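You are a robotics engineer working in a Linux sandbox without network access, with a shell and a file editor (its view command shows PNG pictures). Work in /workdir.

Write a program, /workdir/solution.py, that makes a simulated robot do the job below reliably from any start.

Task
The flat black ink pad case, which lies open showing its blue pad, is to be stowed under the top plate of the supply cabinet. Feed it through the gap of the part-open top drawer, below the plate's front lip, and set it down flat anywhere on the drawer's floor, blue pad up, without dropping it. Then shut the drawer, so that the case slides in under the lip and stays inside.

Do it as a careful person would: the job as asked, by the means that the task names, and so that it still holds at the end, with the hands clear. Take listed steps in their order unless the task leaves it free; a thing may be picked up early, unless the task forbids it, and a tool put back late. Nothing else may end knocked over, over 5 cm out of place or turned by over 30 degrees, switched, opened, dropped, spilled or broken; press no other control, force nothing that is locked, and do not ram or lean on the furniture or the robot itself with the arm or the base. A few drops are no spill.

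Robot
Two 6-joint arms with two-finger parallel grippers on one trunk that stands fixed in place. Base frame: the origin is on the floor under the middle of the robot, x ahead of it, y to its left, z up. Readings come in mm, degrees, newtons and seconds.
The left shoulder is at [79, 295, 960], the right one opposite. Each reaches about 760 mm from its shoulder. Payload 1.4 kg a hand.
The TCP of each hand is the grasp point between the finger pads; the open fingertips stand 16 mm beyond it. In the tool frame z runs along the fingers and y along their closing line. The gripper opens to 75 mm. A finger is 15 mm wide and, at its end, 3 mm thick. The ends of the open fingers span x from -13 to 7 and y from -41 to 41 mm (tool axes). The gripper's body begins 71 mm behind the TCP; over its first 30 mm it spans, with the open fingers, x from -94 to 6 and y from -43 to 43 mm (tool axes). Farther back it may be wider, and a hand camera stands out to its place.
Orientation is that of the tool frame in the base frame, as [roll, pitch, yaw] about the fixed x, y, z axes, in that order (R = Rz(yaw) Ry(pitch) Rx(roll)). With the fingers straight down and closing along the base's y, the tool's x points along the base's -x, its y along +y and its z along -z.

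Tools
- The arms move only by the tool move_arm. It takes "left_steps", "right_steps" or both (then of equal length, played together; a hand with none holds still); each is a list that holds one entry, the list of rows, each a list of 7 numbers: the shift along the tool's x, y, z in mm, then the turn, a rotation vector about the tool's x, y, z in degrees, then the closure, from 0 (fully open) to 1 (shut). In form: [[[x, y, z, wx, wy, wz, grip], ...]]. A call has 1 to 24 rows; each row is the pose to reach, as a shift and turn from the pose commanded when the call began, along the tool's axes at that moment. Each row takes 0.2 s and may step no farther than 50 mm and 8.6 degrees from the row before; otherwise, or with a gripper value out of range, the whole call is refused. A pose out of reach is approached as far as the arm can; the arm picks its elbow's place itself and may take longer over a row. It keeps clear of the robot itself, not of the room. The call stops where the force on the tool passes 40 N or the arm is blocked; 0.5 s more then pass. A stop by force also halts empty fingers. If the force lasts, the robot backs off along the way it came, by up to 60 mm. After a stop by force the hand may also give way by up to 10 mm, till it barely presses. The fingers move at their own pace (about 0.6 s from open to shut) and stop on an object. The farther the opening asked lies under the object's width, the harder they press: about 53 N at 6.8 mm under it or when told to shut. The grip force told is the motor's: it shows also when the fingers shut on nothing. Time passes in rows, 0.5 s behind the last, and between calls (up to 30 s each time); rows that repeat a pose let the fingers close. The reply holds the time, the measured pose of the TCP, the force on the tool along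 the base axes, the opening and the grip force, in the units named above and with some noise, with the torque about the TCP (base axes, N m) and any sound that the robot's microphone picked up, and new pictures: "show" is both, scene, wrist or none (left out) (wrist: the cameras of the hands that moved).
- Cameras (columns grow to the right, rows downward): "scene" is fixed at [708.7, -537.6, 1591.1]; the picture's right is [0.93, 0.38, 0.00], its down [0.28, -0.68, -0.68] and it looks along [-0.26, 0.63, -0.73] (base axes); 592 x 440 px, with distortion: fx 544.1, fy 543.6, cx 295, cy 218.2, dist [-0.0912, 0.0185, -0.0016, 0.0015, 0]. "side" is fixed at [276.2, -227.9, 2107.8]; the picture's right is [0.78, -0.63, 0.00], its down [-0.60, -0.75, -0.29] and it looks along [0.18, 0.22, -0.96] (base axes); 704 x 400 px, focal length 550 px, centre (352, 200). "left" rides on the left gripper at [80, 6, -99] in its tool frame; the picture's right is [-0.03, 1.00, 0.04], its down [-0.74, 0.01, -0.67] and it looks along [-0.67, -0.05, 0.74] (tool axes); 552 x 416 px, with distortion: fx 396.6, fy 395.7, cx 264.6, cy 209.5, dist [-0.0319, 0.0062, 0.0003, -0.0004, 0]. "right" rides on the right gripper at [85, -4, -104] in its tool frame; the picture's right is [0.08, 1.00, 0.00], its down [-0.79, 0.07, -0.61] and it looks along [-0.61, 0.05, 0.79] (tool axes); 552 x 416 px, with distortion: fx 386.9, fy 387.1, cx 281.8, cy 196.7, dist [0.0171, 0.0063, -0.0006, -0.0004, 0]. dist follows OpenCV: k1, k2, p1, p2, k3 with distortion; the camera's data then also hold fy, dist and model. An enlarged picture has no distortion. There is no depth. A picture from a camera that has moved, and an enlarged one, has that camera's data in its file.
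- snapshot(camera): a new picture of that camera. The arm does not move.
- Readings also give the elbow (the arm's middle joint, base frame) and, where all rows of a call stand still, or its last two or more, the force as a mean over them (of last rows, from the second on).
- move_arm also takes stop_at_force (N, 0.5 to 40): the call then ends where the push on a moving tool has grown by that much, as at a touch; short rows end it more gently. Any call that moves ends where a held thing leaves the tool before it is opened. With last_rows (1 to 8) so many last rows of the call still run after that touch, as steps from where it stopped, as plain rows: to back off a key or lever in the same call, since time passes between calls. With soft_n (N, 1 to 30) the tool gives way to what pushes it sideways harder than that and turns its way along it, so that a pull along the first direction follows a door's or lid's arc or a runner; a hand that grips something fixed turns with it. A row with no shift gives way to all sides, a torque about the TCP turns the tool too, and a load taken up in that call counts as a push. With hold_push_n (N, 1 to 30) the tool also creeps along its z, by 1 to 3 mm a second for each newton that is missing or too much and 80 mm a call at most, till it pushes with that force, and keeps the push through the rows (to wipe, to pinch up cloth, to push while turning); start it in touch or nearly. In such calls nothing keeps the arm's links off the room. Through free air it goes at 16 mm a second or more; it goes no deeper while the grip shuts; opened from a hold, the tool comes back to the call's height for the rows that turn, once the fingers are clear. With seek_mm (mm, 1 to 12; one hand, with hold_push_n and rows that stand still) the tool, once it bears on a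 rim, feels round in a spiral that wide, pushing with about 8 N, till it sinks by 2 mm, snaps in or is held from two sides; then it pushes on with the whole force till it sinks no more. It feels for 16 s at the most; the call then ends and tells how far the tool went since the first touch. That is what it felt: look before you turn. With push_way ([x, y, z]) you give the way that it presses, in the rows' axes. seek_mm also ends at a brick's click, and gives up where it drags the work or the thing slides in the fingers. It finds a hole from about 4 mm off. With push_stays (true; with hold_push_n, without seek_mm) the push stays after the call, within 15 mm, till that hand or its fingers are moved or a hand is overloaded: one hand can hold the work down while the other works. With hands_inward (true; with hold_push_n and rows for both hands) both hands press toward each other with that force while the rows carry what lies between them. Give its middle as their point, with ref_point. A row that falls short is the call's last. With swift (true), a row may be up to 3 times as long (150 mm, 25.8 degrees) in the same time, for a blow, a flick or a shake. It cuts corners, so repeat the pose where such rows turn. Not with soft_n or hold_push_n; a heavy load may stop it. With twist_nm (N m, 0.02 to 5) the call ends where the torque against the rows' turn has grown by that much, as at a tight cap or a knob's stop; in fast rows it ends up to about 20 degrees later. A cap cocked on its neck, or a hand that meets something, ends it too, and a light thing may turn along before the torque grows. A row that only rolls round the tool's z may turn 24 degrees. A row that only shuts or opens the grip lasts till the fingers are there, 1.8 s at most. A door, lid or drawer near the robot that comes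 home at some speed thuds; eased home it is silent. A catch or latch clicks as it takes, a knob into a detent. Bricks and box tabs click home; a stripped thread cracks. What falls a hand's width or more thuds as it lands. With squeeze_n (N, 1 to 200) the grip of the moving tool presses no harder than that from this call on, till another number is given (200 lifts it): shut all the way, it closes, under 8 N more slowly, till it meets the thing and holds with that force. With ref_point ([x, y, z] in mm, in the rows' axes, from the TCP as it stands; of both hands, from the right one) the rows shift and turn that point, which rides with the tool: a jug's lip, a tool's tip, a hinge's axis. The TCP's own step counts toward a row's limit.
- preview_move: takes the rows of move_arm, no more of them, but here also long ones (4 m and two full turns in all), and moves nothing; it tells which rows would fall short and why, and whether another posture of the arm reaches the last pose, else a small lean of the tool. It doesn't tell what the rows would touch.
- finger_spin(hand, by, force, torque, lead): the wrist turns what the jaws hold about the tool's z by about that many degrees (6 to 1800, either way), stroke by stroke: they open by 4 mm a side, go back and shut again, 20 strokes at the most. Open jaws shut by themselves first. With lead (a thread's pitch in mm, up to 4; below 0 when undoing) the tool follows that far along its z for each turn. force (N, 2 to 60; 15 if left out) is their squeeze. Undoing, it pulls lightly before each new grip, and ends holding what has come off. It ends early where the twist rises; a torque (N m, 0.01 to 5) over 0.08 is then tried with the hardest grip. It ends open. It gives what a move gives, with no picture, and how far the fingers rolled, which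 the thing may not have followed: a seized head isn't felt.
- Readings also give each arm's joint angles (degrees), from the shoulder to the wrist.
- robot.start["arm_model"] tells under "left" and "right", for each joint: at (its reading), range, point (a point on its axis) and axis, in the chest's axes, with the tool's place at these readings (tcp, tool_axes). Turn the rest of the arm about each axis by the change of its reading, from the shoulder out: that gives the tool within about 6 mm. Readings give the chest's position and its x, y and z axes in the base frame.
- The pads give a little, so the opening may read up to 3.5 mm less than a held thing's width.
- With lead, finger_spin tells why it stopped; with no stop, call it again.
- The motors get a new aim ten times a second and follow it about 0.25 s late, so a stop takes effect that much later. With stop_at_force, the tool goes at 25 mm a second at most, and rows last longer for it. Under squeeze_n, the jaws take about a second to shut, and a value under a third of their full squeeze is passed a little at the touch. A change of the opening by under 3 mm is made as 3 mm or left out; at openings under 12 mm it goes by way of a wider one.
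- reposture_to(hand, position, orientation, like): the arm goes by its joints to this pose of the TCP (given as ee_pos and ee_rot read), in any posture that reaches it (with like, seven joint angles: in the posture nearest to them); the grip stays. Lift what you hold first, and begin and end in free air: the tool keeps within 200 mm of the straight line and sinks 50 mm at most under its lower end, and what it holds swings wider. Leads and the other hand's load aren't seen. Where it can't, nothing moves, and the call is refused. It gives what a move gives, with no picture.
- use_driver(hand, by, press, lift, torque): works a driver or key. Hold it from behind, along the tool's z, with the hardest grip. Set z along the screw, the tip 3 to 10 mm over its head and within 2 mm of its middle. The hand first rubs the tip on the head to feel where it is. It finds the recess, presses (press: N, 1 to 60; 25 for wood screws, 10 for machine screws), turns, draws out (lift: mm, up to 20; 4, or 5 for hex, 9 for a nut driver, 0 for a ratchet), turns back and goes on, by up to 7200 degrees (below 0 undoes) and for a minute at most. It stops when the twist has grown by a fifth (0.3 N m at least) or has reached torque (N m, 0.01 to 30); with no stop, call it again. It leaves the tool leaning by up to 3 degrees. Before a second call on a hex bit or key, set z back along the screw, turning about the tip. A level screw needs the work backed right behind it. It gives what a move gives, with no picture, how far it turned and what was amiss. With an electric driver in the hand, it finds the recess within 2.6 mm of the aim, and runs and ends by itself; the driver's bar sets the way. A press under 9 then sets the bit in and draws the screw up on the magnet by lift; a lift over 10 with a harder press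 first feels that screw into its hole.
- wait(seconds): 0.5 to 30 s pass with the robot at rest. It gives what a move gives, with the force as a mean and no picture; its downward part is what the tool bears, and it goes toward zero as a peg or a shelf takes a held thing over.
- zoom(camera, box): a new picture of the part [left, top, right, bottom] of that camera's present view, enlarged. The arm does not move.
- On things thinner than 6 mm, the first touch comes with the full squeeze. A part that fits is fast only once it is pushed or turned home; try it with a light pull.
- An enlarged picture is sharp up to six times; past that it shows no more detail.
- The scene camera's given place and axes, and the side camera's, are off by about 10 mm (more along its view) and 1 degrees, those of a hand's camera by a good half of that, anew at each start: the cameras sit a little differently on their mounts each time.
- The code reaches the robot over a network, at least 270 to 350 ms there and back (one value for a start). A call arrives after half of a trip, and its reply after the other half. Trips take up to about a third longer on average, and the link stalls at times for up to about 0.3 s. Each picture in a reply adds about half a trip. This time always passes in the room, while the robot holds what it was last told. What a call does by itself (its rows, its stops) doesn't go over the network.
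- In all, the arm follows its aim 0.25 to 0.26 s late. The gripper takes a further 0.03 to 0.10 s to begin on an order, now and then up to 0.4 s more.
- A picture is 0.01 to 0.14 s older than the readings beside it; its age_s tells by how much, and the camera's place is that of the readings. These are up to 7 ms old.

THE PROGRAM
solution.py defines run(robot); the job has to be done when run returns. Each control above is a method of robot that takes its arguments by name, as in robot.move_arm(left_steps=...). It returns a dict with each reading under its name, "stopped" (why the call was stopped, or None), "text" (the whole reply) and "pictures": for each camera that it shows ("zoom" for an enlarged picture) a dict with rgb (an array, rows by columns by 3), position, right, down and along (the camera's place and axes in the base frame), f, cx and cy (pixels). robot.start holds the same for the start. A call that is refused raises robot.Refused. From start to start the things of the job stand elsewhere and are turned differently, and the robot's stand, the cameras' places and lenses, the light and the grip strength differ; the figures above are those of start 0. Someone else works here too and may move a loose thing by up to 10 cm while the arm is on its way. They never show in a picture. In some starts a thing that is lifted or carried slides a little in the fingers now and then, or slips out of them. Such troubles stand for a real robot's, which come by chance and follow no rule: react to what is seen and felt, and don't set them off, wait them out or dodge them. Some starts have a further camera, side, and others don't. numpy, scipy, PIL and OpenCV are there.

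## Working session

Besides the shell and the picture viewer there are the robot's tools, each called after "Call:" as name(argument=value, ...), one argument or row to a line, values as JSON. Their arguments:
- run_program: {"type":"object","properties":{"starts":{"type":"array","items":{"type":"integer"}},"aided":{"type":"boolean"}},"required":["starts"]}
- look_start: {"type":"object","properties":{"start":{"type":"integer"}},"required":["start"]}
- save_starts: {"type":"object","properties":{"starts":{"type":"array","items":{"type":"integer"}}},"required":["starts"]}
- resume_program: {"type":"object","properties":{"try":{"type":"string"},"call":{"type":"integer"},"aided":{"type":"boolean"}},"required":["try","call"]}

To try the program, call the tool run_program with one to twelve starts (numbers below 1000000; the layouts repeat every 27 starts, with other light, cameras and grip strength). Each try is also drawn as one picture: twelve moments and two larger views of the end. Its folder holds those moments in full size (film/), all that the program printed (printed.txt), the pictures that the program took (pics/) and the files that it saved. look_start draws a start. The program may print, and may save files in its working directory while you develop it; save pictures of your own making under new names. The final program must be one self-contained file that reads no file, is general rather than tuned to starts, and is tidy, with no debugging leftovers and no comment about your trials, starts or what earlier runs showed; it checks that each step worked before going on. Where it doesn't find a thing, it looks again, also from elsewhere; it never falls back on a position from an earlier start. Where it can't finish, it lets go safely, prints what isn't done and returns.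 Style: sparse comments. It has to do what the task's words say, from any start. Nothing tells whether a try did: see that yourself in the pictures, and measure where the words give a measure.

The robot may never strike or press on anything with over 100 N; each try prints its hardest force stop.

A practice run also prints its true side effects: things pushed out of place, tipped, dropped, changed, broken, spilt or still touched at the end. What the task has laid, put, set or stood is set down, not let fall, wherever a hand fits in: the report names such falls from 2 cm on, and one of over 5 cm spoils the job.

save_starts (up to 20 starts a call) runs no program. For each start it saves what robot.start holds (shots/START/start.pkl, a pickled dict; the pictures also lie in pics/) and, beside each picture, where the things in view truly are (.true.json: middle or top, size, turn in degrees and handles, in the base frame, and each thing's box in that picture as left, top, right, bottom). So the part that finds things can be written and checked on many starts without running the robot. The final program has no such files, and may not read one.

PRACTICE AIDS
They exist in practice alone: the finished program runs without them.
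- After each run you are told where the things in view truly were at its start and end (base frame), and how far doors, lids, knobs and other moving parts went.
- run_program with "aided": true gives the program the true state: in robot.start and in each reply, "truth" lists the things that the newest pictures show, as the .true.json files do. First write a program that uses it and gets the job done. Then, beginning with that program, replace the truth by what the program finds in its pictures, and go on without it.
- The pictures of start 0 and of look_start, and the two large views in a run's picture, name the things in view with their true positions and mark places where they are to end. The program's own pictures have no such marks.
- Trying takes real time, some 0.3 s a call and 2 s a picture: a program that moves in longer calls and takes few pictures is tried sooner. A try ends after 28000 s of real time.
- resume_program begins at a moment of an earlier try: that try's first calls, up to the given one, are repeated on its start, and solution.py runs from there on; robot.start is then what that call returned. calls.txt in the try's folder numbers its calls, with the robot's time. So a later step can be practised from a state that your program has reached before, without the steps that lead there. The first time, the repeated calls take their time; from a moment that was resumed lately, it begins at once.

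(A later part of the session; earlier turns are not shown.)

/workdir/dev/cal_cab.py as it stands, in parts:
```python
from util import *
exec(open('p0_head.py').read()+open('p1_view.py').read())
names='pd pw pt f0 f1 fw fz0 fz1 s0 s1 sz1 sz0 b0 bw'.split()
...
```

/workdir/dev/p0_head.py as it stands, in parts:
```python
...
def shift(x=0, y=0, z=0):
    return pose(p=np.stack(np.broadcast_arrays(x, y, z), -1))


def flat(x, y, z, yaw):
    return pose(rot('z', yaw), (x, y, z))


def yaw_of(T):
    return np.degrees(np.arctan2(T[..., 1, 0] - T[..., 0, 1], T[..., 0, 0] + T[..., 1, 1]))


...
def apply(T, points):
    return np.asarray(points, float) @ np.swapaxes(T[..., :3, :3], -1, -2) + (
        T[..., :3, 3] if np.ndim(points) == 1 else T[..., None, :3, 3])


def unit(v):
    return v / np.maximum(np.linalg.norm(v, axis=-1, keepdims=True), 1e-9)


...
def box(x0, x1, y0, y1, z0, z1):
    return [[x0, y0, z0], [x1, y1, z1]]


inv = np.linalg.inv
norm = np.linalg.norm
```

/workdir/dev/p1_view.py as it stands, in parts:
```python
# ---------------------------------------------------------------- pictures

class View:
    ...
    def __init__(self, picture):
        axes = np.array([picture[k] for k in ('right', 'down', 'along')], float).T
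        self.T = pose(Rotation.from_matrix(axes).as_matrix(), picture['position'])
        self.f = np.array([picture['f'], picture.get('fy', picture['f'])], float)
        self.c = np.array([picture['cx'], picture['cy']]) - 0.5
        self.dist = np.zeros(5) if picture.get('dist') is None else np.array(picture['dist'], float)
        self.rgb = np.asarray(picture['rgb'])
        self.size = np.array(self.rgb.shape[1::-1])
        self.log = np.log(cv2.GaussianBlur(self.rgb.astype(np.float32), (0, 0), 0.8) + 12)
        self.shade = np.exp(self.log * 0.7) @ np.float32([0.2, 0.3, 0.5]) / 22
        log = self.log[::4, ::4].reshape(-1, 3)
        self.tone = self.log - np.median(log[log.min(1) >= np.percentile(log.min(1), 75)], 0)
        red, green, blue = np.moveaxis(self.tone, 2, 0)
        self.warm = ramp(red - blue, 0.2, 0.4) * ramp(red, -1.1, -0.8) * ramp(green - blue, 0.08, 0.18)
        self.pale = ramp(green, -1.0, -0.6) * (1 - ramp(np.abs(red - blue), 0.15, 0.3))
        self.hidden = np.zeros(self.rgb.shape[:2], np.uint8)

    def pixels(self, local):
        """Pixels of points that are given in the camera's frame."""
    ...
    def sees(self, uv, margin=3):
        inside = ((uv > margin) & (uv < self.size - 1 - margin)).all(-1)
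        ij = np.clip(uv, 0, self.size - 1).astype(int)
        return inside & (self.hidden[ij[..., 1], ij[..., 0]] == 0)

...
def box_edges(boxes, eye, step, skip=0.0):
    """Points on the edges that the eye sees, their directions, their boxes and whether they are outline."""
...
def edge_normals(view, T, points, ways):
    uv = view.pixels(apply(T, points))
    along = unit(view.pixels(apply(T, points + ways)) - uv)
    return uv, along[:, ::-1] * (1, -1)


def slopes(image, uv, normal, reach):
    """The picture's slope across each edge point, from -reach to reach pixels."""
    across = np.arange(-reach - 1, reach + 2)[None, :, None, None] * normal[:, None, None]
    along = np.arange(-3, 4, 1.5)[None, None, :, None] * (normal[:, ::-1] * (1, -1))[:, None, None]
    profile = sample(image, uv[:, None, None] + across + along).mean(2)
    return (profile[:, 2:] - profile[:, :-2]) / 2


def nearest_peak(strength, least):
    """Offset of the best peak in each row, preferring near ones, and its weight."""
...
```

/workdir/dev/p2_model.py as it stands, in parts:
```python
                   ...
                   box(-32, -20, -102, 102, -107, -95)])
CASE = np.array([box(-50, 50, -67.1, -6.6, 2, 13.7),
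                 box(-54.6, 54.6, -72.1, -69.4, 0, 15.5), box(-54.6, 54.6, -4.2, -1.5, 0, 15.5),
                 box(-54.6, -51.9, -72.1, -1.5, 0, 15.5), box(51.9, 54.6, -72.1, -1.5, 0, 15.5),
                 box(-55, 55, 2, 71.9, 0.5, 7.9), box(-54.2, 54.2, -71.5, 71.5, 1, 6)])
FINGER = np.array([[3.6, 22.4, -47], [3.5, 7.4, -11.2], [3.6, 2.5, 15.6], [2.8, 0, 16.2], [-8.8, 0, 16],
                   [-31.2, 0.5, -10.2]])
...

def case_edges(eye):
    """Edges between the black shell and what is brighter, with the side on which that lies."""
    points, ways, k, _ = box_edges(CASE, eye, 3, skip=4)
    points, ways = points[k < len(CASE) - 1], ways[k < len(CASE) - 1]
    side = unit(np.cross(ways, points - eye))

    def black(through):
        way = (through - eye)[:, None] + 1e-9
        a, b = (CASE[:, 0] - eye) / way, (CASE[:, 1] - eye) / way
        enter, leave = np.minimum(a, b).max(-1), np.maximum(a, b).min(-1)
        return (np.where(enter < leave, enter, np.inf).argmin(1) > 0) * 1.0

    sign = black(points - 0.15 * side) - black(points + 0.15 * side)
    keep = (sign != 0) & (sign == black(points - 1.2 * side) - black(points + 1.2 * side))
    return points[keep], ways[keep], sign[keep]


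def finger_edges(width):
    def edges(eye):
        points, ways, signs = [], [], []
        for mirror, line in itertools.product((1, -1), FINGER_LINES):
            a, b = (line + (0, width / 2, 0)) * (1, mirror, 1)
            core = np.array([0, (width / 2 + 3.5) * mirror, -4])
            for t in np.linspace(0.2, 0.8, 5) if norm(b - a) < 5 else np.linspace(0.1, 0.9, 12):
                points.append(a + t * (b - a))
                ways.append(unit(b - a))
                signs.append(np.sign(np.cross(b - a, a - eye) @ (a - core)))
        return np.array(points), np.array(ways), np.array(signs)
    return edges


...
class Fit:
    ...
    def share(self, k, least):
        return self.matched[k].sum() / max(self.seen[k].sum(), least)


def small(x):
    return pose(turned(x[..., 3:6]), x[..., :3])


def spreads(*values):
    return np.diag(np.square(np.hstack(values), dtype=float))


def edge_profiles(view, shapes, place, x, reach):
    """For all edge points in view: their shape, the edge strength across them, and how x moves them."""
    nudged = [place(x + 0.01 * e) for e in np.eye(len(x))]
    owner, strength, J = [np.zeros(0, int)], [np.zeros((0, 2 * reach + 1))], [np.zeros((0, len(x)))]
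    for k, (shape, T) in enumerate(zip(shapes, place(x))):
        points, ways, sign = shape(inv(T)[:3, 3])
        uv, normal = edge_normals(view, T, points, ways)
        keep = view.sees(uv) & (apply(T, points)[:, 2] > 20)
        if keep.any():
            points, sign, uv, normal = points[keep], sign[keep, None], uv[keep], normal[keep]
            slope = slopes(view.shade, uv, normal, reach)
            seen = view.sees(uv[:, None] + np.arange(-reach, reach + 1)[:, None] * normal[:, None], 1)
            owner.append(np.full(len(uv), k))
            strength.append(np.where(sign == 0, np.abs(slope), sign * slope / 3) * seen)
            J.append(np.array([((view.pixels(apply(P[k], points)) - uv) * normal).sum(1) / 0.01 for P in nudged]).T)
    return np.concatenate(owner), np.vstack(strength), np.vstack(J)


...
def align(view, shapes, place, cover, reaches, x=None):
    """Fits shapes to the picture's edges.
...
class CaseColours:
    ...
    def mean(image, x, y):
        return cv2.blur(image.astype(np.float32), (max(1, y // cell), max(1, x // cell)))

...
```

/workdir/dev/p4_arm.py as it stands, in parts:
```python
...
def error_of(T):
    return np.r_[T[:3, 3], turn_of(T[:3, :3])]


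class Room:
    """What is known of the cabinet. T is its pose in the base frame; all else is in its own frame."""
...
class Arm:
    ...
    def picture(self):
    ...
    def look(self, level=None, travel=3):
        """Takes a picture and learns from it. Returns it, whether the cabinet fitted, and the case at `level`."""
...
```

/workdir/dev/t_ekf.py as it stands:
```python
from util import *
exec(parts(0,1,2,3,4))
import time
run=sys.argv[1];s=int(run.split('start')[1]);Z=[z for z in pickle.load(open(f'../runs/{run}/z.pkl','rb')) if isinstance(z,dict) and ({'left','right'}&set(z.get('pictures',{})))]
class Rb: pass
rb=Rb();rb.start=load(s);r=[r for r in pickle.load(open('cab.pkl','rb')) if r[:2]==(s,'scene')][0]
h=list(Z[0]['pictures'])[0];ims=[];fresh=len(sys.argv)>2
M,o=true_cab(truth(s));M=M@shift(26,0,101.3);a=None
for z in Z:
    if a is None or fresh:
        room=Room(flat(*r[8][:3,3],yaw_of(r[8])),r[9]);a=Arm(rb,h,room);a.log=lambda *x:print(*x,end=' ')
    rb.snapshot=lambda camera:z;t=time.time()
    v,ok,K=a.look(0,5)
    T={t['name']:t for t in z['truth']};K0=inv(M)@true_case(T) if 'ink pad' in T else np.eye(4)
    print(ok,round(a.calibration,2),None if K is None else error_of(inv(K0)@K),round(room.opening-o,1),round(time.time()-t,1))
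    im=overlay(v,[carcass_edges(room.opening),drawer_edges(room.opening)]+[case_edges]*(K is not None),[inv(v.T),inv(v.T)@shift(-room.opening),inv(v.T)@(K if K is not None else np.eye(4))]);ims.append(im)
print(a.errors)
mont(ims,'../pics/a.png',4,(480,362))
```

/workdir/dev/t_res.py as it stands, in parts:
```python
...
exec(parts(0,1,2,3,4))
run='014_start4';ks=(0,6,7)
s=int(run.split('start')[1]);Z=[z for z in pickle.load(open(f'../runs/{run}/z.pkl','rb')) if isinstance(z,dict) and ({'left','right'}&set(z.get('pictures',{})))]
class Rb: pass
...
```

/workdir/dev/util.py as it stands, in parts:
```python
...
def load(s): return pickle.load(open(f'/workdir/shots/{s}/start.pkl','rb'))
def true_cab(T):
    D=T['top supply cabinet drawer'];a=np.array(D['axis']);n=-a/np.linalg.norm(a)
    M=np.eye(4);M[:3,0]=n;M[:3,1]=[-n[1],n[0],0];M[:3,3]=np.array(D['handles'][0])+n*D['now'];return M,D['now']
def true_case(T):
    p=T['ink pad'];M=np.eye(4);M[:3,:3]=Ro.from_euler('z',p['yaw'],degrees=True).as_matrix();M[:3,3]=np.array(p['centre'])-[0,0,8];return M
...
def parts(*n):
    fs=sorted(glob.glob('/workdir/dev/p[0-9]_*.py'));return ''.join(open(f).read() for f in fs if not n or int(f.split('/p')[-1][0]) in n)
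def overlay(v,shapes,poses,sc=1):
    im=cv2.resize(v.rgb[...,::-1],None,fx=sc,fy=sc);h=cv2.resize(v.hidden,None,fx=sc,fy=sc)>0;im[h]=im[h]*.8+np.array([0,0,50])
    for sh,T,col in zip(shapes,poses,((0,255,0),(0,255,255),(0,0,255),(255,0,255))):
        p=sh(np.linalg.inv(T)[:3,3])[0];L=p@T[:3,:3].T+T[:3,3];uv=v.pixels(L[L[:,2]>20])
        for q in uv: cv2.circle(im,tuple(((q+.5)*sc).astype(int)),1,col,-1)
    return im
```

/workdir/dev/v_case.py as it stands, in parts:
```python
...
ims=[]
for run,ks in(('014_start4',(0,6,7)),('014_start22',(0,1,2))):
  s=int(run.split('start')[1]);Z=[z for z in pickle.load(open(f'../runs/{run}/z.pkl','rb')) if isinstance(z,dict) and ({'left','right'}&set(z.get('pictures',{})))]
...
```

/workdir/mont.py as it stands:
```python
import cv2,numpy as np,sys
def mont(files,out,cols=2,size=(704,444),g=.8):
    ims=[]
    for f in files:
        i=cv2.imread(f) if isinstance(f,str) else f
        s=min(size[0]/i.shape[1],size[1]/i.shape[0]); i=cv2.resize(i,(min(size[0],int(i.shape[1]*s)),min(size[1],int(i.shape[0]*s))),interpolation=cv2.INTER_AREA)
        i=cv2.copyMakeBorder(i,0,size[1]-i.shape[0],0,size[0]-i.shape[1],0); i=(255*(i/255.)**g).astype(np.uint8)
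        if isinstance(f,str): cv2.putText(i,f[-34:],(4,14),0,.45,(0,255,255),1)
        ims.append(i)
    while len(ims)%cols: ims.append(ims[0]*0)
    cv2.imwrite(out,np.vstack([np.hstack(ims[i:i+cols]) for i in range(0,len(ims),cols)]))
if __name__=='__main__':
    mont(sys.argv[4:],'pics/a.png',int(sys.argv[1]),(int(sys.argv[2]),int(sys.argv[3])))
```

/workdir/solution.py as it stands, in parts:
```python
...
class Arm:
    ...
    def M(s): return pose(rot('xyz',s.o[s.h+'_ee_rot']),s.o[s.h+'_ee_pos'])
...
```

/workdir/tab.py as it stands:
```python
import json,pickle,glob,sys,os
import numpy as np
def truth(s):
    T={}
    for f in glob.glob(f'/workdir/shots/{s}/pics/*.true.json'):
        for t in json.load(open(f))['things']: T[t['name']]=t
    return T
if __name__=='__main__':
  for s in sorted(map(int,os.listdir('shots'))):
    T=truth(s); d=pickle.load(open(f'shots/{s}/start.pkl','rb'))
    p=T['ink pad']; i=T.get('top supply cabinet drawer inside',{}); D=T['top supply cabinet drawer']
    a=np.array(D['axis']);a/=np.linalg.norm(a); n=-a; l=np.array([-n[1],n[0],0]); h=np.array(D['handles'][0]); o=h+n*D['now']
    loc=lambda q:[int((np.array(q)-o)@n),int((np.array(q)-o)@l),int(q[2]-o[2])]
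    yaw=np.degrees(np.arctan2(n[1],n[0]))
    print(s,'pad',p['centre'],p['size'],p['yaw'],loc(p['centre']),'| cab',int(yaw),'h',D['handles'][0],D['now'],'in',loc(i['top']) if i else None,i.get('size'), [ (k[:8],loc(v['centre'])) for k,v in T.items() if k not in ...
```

View /workdir/pics/a.png

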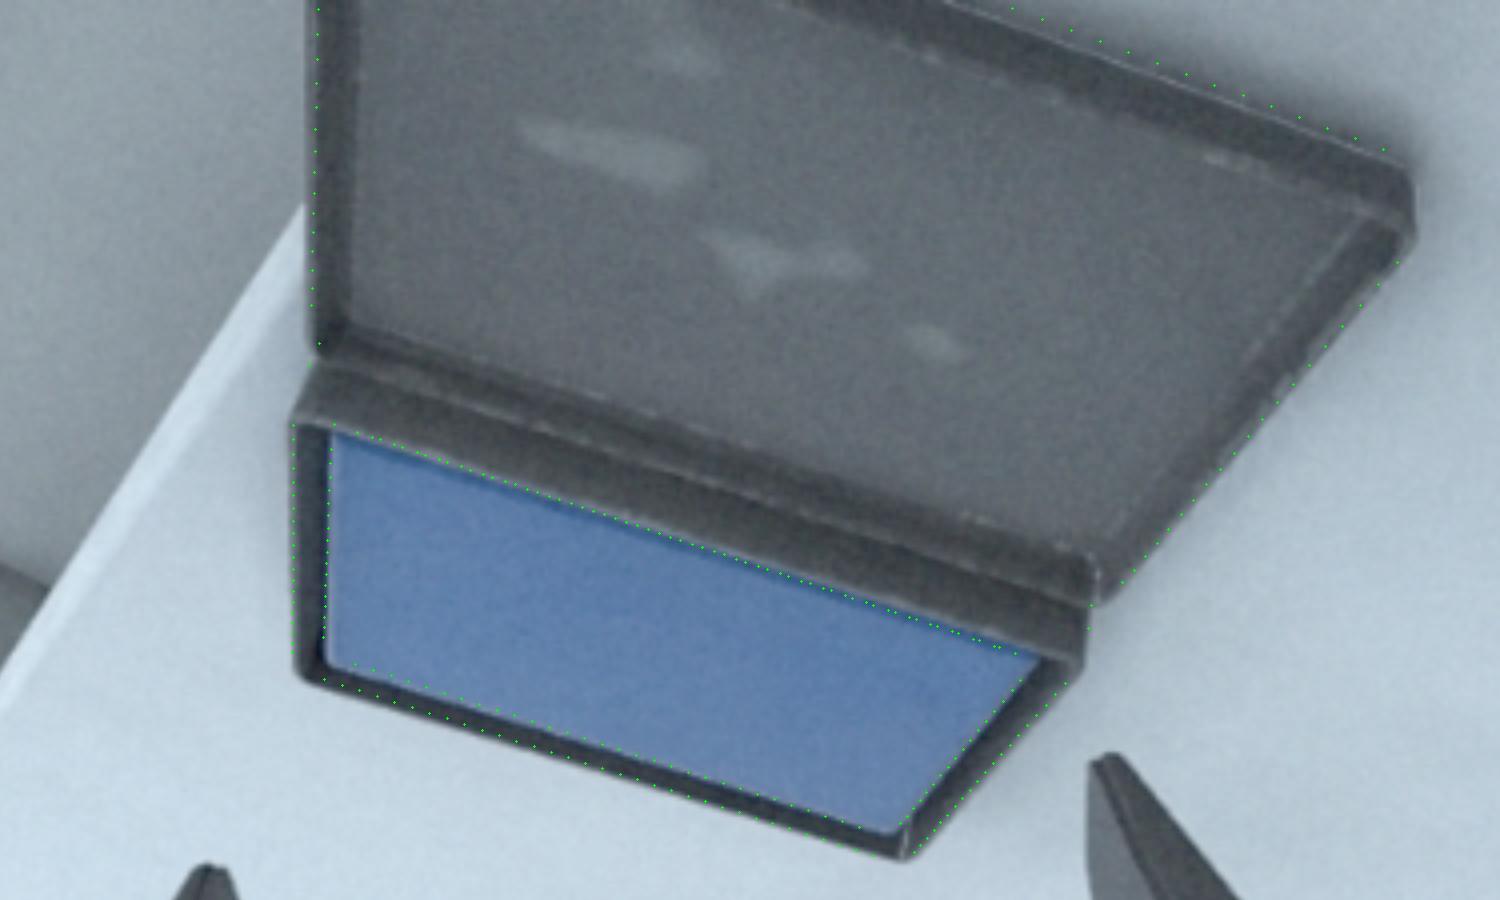

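```bash
cd /workdir/dev && python3 - <<'EOF'
s=open('p1_view.py').read()
s=s.replace("""        self.warm = ""","""        self.tint = np.exp(blue) - np.exp(red)
        self.warm = """)
open('p1_view.py','w').write(s)
s=open('p2_model.py').read()
old=s[s.index('def case_edges'):s.index('def finger_edges')]
new='''def case_edges(eye):
    """The shell's edges against the background (sign 1 or -1, by side) and against the pad (2 or -2)."""
    points, ways, k, _ = box_edges(CASE, eye, 3, skip=4)
    points, ways = points[k < len(CASE) - 1], ways[k < len(CASE) - 1]
    side = unit(np.cross(ways, points - eye))

    def shown(through):
        way = (through - eye)[:, None] + 1e-9
        a, b = (CASE[:, 0] - eye) / way, (CASE[:, 1] - eye) / way
        enter, leave = np.minimum(a, b).max(-1), np.maximum(a, b).min(-1)
        return (enter < leave).any(1) * np.where(np.where(enter < leave, enter, np.inf).argmin(1) > 0, 1, -1)

    sign = shown(points - 0.15 * side) - shown(points + 0.15 * side)
    keep = (sign != 0) & (sign == shown(points - 1.2 * side) - shown(points + 1.2 * side))
    return points[keep], ways[keep], sign[keep]


'''
s=s.replace(old,new)
s=s.replace("""            slope = slopes(view.shade, uv, normal, reach)
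""","""            slope, tinted = slopes(view.shade, uv, normal, reach), np.abs(sign[:, 0]) == 2
            if tinted.any():
                slope[tinted] = slopes(view.tint, uv[tinted], normal[tinted], reach)
""")
open('p2_model.py','w').write(s)
EOF
cat > cal_case.py <<'EOF'
from util import *
exec(parts(0,1,2,3,4))
class Rb: pass
def getdata():
  data=[]
  for run in ('014_start4','014_start8','014_start16','014_start22'):
    s=int(run.split('start')[1]);Z=[z for z in pickle.load(open(f'../runs/{run}/z.pkl','rb')) if isinstance(z,dict) and ({'left','right'}&set(z.get('pictures',{})))]
    rb=Rb();rb.start=load(s);r=[r for r in pickle.load(open('cab.pkl','rb')) if r[:2]==(s,'scene')][0];h=list(Z[0]['pictures'])[0]
    a=Arm(rb,h,Room(flat(*r[8][:3,3],yaw_of(r[8])),r[9]));E=[];M,o=true_cab(truth(s));M=M@shift(26,0,101.3)
    for z in Z:
        rb.snapshot=lambda camera:z;v,ok,K=a.look(0,5)
        if K is None: print('none');continue
        T=inv(v.T)@K;v=a.picture();data.append([v,T]);Tr={t['name']:t for t in z['truth']}
        if 'ink pad' in Tr:E.append(error_of(inv(inv(M)@true_case(Tr))@K))
    print(run,np.mean(E,0),np.std(E,0))
  return data
data=getdata()
names='hx by0 by1 bh wall px py0 py1 ph lx ly0 ly1 lh z0 lz0'.split()
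P0=np.array([55,-72,-2,16,2,50,-67,-7,14,55,2,72,8,0,0.])
def boxes(P):
    hx,by0,by1,bh,wall,px,py0,py1,ph,lx,ly0,ly1,lh,z0,lz0=P
    return np.array([box(-px,px,py0,py1,2,ph),box(-hx,hx,by0,by0+wall,z0,bh),box(-hx,hx,by1-wall,by1,z0,bh),box(-hx,-hx+wall,by0,by1,z0,bh),box(hx-wall,hx,by0,by1,z0,bh),box(-lx,lx,ly0,ly1,lz0,lh),box(-hx+.5,hx-.5,by0+.5,ly1-.5,2,6)])
P=P0.copy()
for it,reach in enumerate([8,7,6,5,4,4,3,3,3,3]):
    pw=np.ones(len(P))/4;pw[9]=1e6;A=np.diag(pw);B=(P0-P)*pw;rs=[];CASE=boxes(P)
    for D in data:
        v,T=D;eye=inv(T)[:3,3];p,w,sg=case_edges(eye);pa,_,ka,_=box_edges(CASE,eye,3,4);k=ka[norm(p[:,None]-pa,axis=2).argmin(1)]
        uv,n=edge_normals(v,T,p,w)
        r,wt=nearest_peak(sg[:,None]*np.where(abs(sg[:,None])==2,slopes(v.tint,uv,n,reach),slopes(v.shade,uv,n,reach))/3,.008);wt=wt*v.sees(uv)/(1+(r/(reach/2))**2)**2;rs+=list(abs(r[wt>0]))
        J=np.array([((v.pixels(apply(T@small(e*.01),p))-uv)*n).sum(1)/.01 for e in np.eye(6)]).T
        t=(p-CASE[k,0])/(CASE[k,1]-CASE[k,0]);K=[]
        for e in np.eye(len(P)):
            b2=boxes(P+e*.1);K.append(((v.pixels(apply(T,b2[k,0]+t*(b2[k,1]-b2[k,0])))-uv)*n).sum(1)/.1)
        K=np.array(K).T;H=J.T@(J*wt[:,None])+np.eye(6)*.01;gr=J.T@(wt*r);C=J.T@(K*wt[:,None])
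        A+=K.T@(K*wt[:,None])-C.T@np.linalg.solve(H,C);B+=K.T@(wt*r)-C.T@np.linalg.solve(H,gr);D[1]=T@small(np.linalg.solve(H,gr))
    P=P+np.linalg.solve(A,B)
    if it%3==0:print(np.median(rs).round(3),dict(zip(names,P.round(1).tolist())))
EOF
python3 cal_case.py
```

```text
014_start4 [-2.5  0.3  0.4 -0.7  0.   0.3] [1.3 1.9 0.7 0.3 0.5 0.5]
014_start8 [-2.3 -0.1  0.5 -0.1 -0.1 -0.2] [6.1 5.4 2.1 1.  1.1 1.2]
014_start16 [0.  4.1 0.5 0.  0.1 0.5] [8.7 2.3 0.7 0.3 0.4 0.4]
014_start22 [-0.7 -3.6  0.8 -0.1 -0.2 -0.1] [1.7 2.1 0.9 0.3 0.5 0.4]
0.546 {'hx': 54.6, 'by0': -71.9, 'by1': -1.3, 'bh': 15.7, 'wall': 2.3, 'px': 49.4, 'py0': -66.6, 'py1': -6.4, 'ph': 13.8, 'lx': 55.0, 'ly0': 1.3, 'ly1': 71.3, 'lh': 8.2, 'z0': -0.3, 'lz0': -0.2}
0.342 {'hx': 54.6, 'by0': -72.2, 'by1': -1.4, 'bh': 15.9, 'wall': 2.3, 'px': 49.5, 'py0': -66.8, 'py1': -6.5, 'ph': 13.9, 'lx': 55.0, 'ly0': 2.4, 'ly1': 70.6, 'lh': 8.5, 'z0': 0.1, 'lz0': -0.4}
0.243 {'hx': 54.6, 'by0': -72.4, 'by1': -1.4, 'bh': 15.8, 'wall': 2.2, 'px': 49.5, 'py0': -67.0, 'py1': -6.5, 'ph': 13.8, 'lx': 55.0, 'ly0': 2.4, 'ly1': 70.8, 'lh': 8.5, 'z0': 0.4, 'lz0': -0.8}
0.2 {'hx': 54.6, 'by0': -72.7, 'by1': -1.4, 'bh': 15.8, 'wall': 1.9, 'px': 49.5, 'py0': -67.2, 'py1': -6.5, 'ph': 13.8, 'lx': 55.0, 'ly0': 2.6, 'ly1': 71.1, 'lh': 8.5, 'z0': 0.7, 'lz0': -1.2}
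```

```bash
cd /workdir/dev && python3 - <<'EOF'
s=open('p2_model.py').read()
old=s[s.index('CASE = np.array'):s.index('FINGER = ')]
new='''CASE = np.array([box(-49.5, 49.5, -67, -6.5, 2, 13.8),
                 box(-54.6, 54.6, -72.3, -70.1, 0, 15.8), box(-54.6, 54.6, -3.6, -1.4, 0, 15.8),
                 box(-54.6, -52.4, -72.3, -1.4, 0, 15.8), box(52.4, 54.6, -72.3, -1.4, 0, 15.8),
                 box(-55, 55, 2.4, 71.1, 0, 8.4), box(-54.2, 54.2, -71.5, 70.7, 1, 6)])
'''
open('p2_model.py','w').write(s.replace(old,new))
EOF
python3 t_ekf.py 014_start16 | cut -c1-170|head -7; python3 t_ekf.py 014_start8 | cut -c1-170
```

```text
case 1.14 [149] [161] cabinet [46  0] [46  0] [-0.8 -1.2 -0.5 -0.1 -0.3  0.9  0. ] 0.1 True 0.94 [25.4  7.6  0.3  0.   0.4  0.8] 1.0 1.0
case 1.56 [214] [232] cabinet [89  1] [89  1] [32.7  3.8  0.2  0.2 -0.2 -0.6 -0. ] 3.8 True 0.94 [ 3.   4.6 -0.9  0.1  0.2  0.7] 1.0 0.6
case 1.69 [216] [242] cabinet [83 16] [87 16] [ 4.1  0.5  0.3  0.2 -0.2  0.4 -0. ] 1.3 True 0.94 [-0.8  8.4 -0.2 -0.   0.5  0.9] 1.0 0.7
case 1.64 [213] [228] cabinet [50  0] [57  0] [ 0.  -1.1 -0.7 -0.2 -0.   0.1  0. ] 0.4 True 0.94 [-5.5  2.   2.1 -0.3  0.7  0.7] 1.0 0.7
case 1.31 [115] [142] cabinet [28  0] [33  0] [ 0.   1.7  0.5  0.3 -0.1  0.   0. ] 0.3 True 0.94 [ -8.4 -68.6   1.   -4.3   3.  176.6] 1.0 0.6
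case 1.62 [205] [234] cabinet [32  0] [32  0] [-0.5  1.2  0.2  0.1  0.1 -0.2  0. ] 0.2 True 0.94 [-2.9  2.4  0.6 -0.7  0.  -0. ] 1.0 0.7
case 1.57 [189] [208] cabinet [83 10] [83 10] [ 2.1  0.8 -0.   0.1 -0.2 -0.1 -0. ] 0.3 True 0.94 [-1.2  4.5 -0.3  0.5  0.6  0.8] 1.0 0.7
case 1.11 [173] [251] cabinet [95  0] [107   0] [ 2.8  0.6 -1.1  0.1 -0.5  0.6  0. ] 0.4 True 1.0 [  3.4 -14.7   1.2   1.    0.5  -1.1] 2.0 1.2
case 1.37 [186] [247] cabinet [65  0] [70  0] [-4.8  1.2  0.2 -0.4 -0.2 -0.1  0. ] 4.9 True 1.0 [  0.7 -22.   -0.   -0.1   0.1  -0.3] 2.0 0.7
case 1.57 [217] [251] cabinet [46 76] [75 81] [17.6  4.8 -2.5  0.1 -0.6  0.8 -3. ] 11.9 True 1.0 [-5.3 -6.6  0.7  0.8  0.7 -1.5] -1.0 0.8
case 1.7 [223] [251] cabinet [64 59] [92 62] [ 2.5  1.1 -0.8  0.1  0.   0.1 -0.9] 0.8 True 1.0 [-7.1 -4.9  1.3  0.7  0.3 -1.6] -1.9 0.8
case 1.44 [224] [272] cabinet [63 64] [86 65] [ 2.6 -0.1  2.3 -0.3  0.2  0.2  5.9] 3.2 True 1.0 [-13.6  -5.   -0.3  -0.6  -1.1  -0. ] 4.0 0.8
case 1.65 [219] [240] cabinet [74 76] [88 80] [ 0.3  0.6 -1.2  0.1  0.  -0.4 -3.5] 2.2 True 1.0 [-9.7 -2.1  1.   0.1  0.1 -1.1] 0.5 0.8
case 1.53 [206] [264] cabinet [84 71] [90 72] [ 1.6  0.2  0.2  0.3  0.  -0.2  0.6] 1.6 True 1.0 [-7.4  0.8  1.3  0.8 -0.4 -1.6] 1.1 0.8
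case 1.62 [206] [251] cabinet [137  79] [146  80] [-1.6 -6.2 -1.8  0.5  0.1 -0.7 -1.3] 5.7 True 1.0 [ 3.7  5.9  2.2  0.5 -0.2 -0.3] -0.2 0.8
case 1.16 [134] [165] cabinet [57 59] [59 61] [ 5.   4.5 -3.7  0.5  0.2  0.5  1.2] 2.6 True 1.0 [ 3.2  8.4  7.8  1.9  0.8 -2.2] 1.0 0.8
case 1.67 [181] [251] cabinet [ 95 104] [ 98 106] [-1.6 -0.9  0.  -0.1  0.1 -0.2 -1.8] 0.4 True 1.0 [-3.4  2.8  2.3  0.7 -0.3 -0.7] -0.8 1.2
case 1.68 [225] [250] cabinet [108 107] [109 108] [ 1.  -5.6  0.2 -0.  -0.2 -0.2  0. ] 4.1 True 1.0 [-4.   1.7 -0.4 -0.   0.2 -0.6] -0.8 0.8
case 1.52 [183] [206] cabinet [83 56] [83 56] [ 2.1  0.7 -0.  -0.   0.1  0.1  1.4] 0.7 True 1.0 [-7.3  0.5  0.7  0.2 -0.2 -0.5] 0.7 0.8
case 1.6 [220] [239] cabinet [55 72] [55 73] [ 2.8  0.4 -0.1 -0.   0.   0.2 -0.1] 1.4 True 1.0 [-5.6  0.4  0.4 -0.2 -0.1  0. ] 0.5 0.7
case 1.67 [196] [251] cabinet [ 79 115] [ 79 118] [-1.4 -0.3 -0.2  0.   0.  -0.2 -0.2] 0.2 True 1.0 [-4.6  1.4  0.4  0.6  0.5 -0.9] 0.3 0.8
case 1.51 [200] [246] cabinet [116   0] [116   0] [ 2.4 -3.1 -0.2 -0.1 -0.1 -0.   0. ] 2.4 True 1.0 [-3.8 -0.4 -0.3 -0.5 -0.4  0.4] 0.3 0.7
case 1.67 [228] [252] cabinet [ 85 106] [ 86 107] [-2.4 -2.2 -0.4  0.2  0.4  0.2  0.6] 1.4 True 1.0 [-0.7  2.9  0.7 -0.7 -0.1 -0.2] 0.9 0.8
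[  0.4  -0.9   1.5   1.7   0.1   2.8  -3.5 -10.8 -11.6  -0.5  -0.1   1. ]
```

View /workdir/pics/a.png

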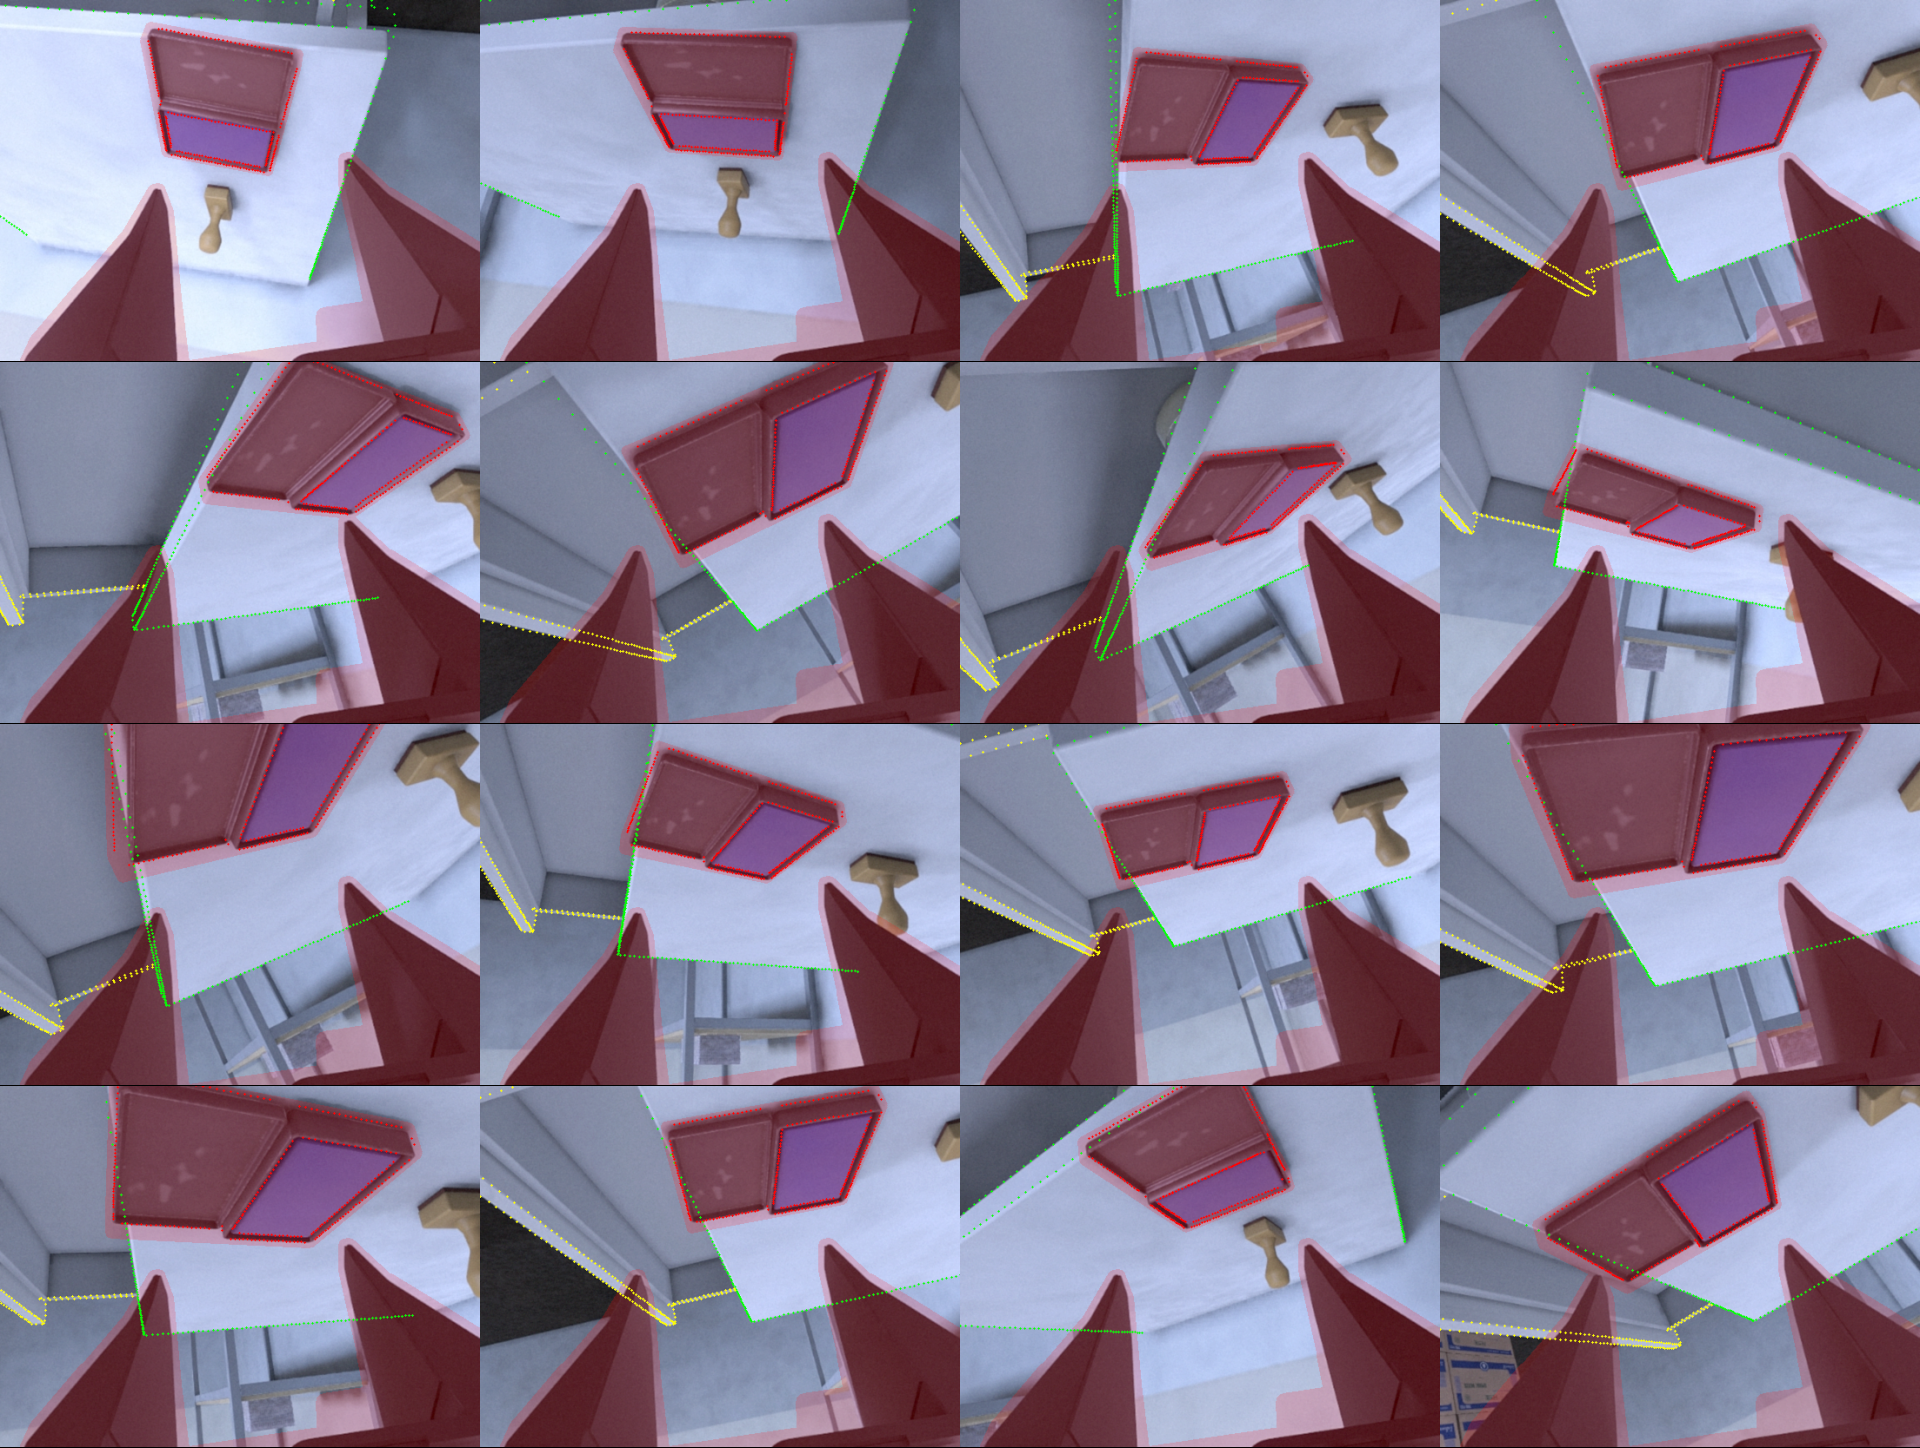

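```bash
cd /workdir/dev && python3 -c "
from util import *
from collections import Counter
print([(s,*map(int,truth(s)['ink pad']['size'])) for s in range(100)])
print(Counter(tuple(truth(s).get('top supply cabinet drawer inside',{}).get('size',())) for s in range(100)))
"
```

```text
[(0, 110, 144, 16), (1, 110, 144, 16), (2, 110, 144, 16), (3, 110, 144, 16), (4, 110, 144, 16), (5, 110, 144, 16), (6, 110, 144, 16), (7, 110, 144, 16), (8, 110, 144, 16), (9, 110, 144, 16), (10, 110, 144, 16), (11, 110, 144, 16), (12, 110, 144, 16), (13, 110, 144, 16), (14, 110, 144, 16), (15, 110, 144, 16), (16, 110, 144, 16), (17, 110, 144, 16), (18, 110, 144, 16), (19, 110, 144, 16), (20, 110, 144, 16), (21, 110, 144, 16), (22, 110, 144, 16), (23, 110, 144, 16), (24, 110, 144, 16), (25, 110, 144, 16), (26, 110, 144, 16), (27, 110, 144, 16), (28, 110, 144, 16), (29, 110, 144, 16), (30, 110, 144, 16), (31, 110, 144, 16), (32, 110, 144, 16), (33, 110, 144, 16), (34, 110, 144, 16), (35, 110, 144, 16), (36, 110, 144, 16), (37, 110, 144, 16), (38, 110, 144, 16), (39, 110, 144, 16), (40, 110, 144, 16), (41, 110, 144, 16), (42, 110, 144, 16), (43, 110, 144, 16), (44, 110, 144, 16), (45, 110, 144, 16), (46, 110, 144, 16), (47, 110, 144, 16), (48, 110, 144, 16), (49, 110, 144, 16), (50, 110, 144, 16), (51, 110, 144, 16), (52, 110, 144, 16), (53, 110, 144, 16), (54, 110, 144, 16), (55, 110, 144, 16), (56, 110, 144, 16), (57, 110, 144, 16), (58, 110, 144, 16), (59, 110, 144, 16), (60, 110, 144, 16), (61, 110, 144, 16), (62, 110, 144, 16), (63, 110, 144, 16), (64, 110, 144, 16), (65, 110, 144, 16), (66, 110, 144, 16), (67, 110, 144, 16), (68, 110, 144, 16), (69, 110, 144, 16), (70, 110, 144, 16), (71, 110, 144, 16), (72, 110, 144, 16), (73, 110, 144, 16), (74, 110, 144, 16), (75, 110, 144, 16), (76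, 110, 144, 16), (77, 110, 144, 16), (78, 110, 144, 16), (79, 110, 144, 16), (80, 110, 144, 16), (81, 110, 144, 16), (82, 110, 144, 16), (83, 110, 144, 16), (84, 110, 144, 16), (85, 110, 144, 16), (86, 110, 144, 16), (87, 110, 144, 16), (88, 110, 144, 16), (89, 110, 144, 16), (90, 110, 144, 16), (91, 110, 144, 16), (92, 110, 144, 16), (93, 110, 144, 16), (94, 110, 144, 16), (95, 110, 144, 16), (96, 110, 144, 16), (97, 110, 144, 16), (98, 110, 144, 16), (99, 110, 144, 16)]
Counter({(511.0, 486.0): 62, (): 38})
```

```bash
cd /workdir/dev && cat > cal_scale.py <<'EOF'
from util import *
exec(parts(0,1,2,3,4))
class Rb: pass
np.set_printoptions(precision=2)
ims=[]
for run in ('014_start4','014_start8','014_start16','014_start22'):
    s=int(run.split('start')[1]);Z=[z for z in pickle.load(open(f'../runs/{run}/z.pkl','rb')) if isinstance(z,dict) and ({'left','right'}&set(z.get('pictures',{})))]
    rb=Rb();rb.start=load(s);r=[r for r in pickle.load(open('cab.pkl','rb')) if r[:2]==(s,'scene')][0];h=list(Z[0]['pictures'])[0]
    a=Arm(rb,h,Room(flat(*r[8][:3,3],yaw_of(r[8])),r[9]));E=[]
    for i,z in enumerate(Z):
        rb.snapshot=lambda camera:z;v,ok,K=a.look(0,5)
        if K is None: continue
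        T=inv(v.T)@K;v=a.picture()
        pl=lambda x:[T@small(x)@np.diag([*(1+x[6:]/100),1])]
        f=align(v,[case_edges],pl,spreads([9]*3,[3]*3,.01,5,10),(16,12,9,6,4,3));E.append([*f.x[6:],f.share(0,1)])
        if s==8 and i in(2,3,7,9,11,14):
            v.hidden[:]=0;im=overlay(v,[case_edges],pl(f.x),3);c=(v.pixels(T[:3,3])*3).astype(int);x=np.clip(c[0]-420,0,1656-840);y=np.clip(c[1]-250,0,1248-500);ims.append(im[y:y+500,x:x+840])
    print(run,np.median(E,0),np.std(E,0),np.array(E)[:,1])
mont(ims,'../pics/a.png',2,(840,500),.6)
EOF
python3 cal_scale.py
```

```text
014_start4 [-0.    0.62 -0.8   0.97] [0.   1.45 4.01 0.09] [-1.26  0.75  1.9   2.39  1.82  3.12  2.34 -1.33 -1.   -1.04  0.49  0.05  1.79 -0.27  0.2   2.33]
014_start8 [ 0.   -1.85  2.95  0.94] [0.   1.14 5.1  0.05] [-1.82 -2.27 -2.35 -1.08 -3.96 -1.39 -1.89 -1.94 -5.06 -2.39 -1.37 -0.19 -1.52 -1.26 -2.95 -1.1 ]
014_start16 [-0.    0.29 -5.58  0.93] [0.   1.14 4.1  0.07] [ 0.07 -0.44  1.77 -0.68  1.97 -1.96  2.07 -0.41  2.19  0.37  0.81 -0.79  0.84  0.22  0.82  0.08]
014_start22 [-0.    0.64  6.42  0.93] [0.   2.2  6.57 0.05] [-6.09 -1.14  1.62  0.81  2.68 -1.08 -1.49  2.83 -0.18  1.54  0.5  -0.51 -0.48  2.37  0.78  3.03]
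```

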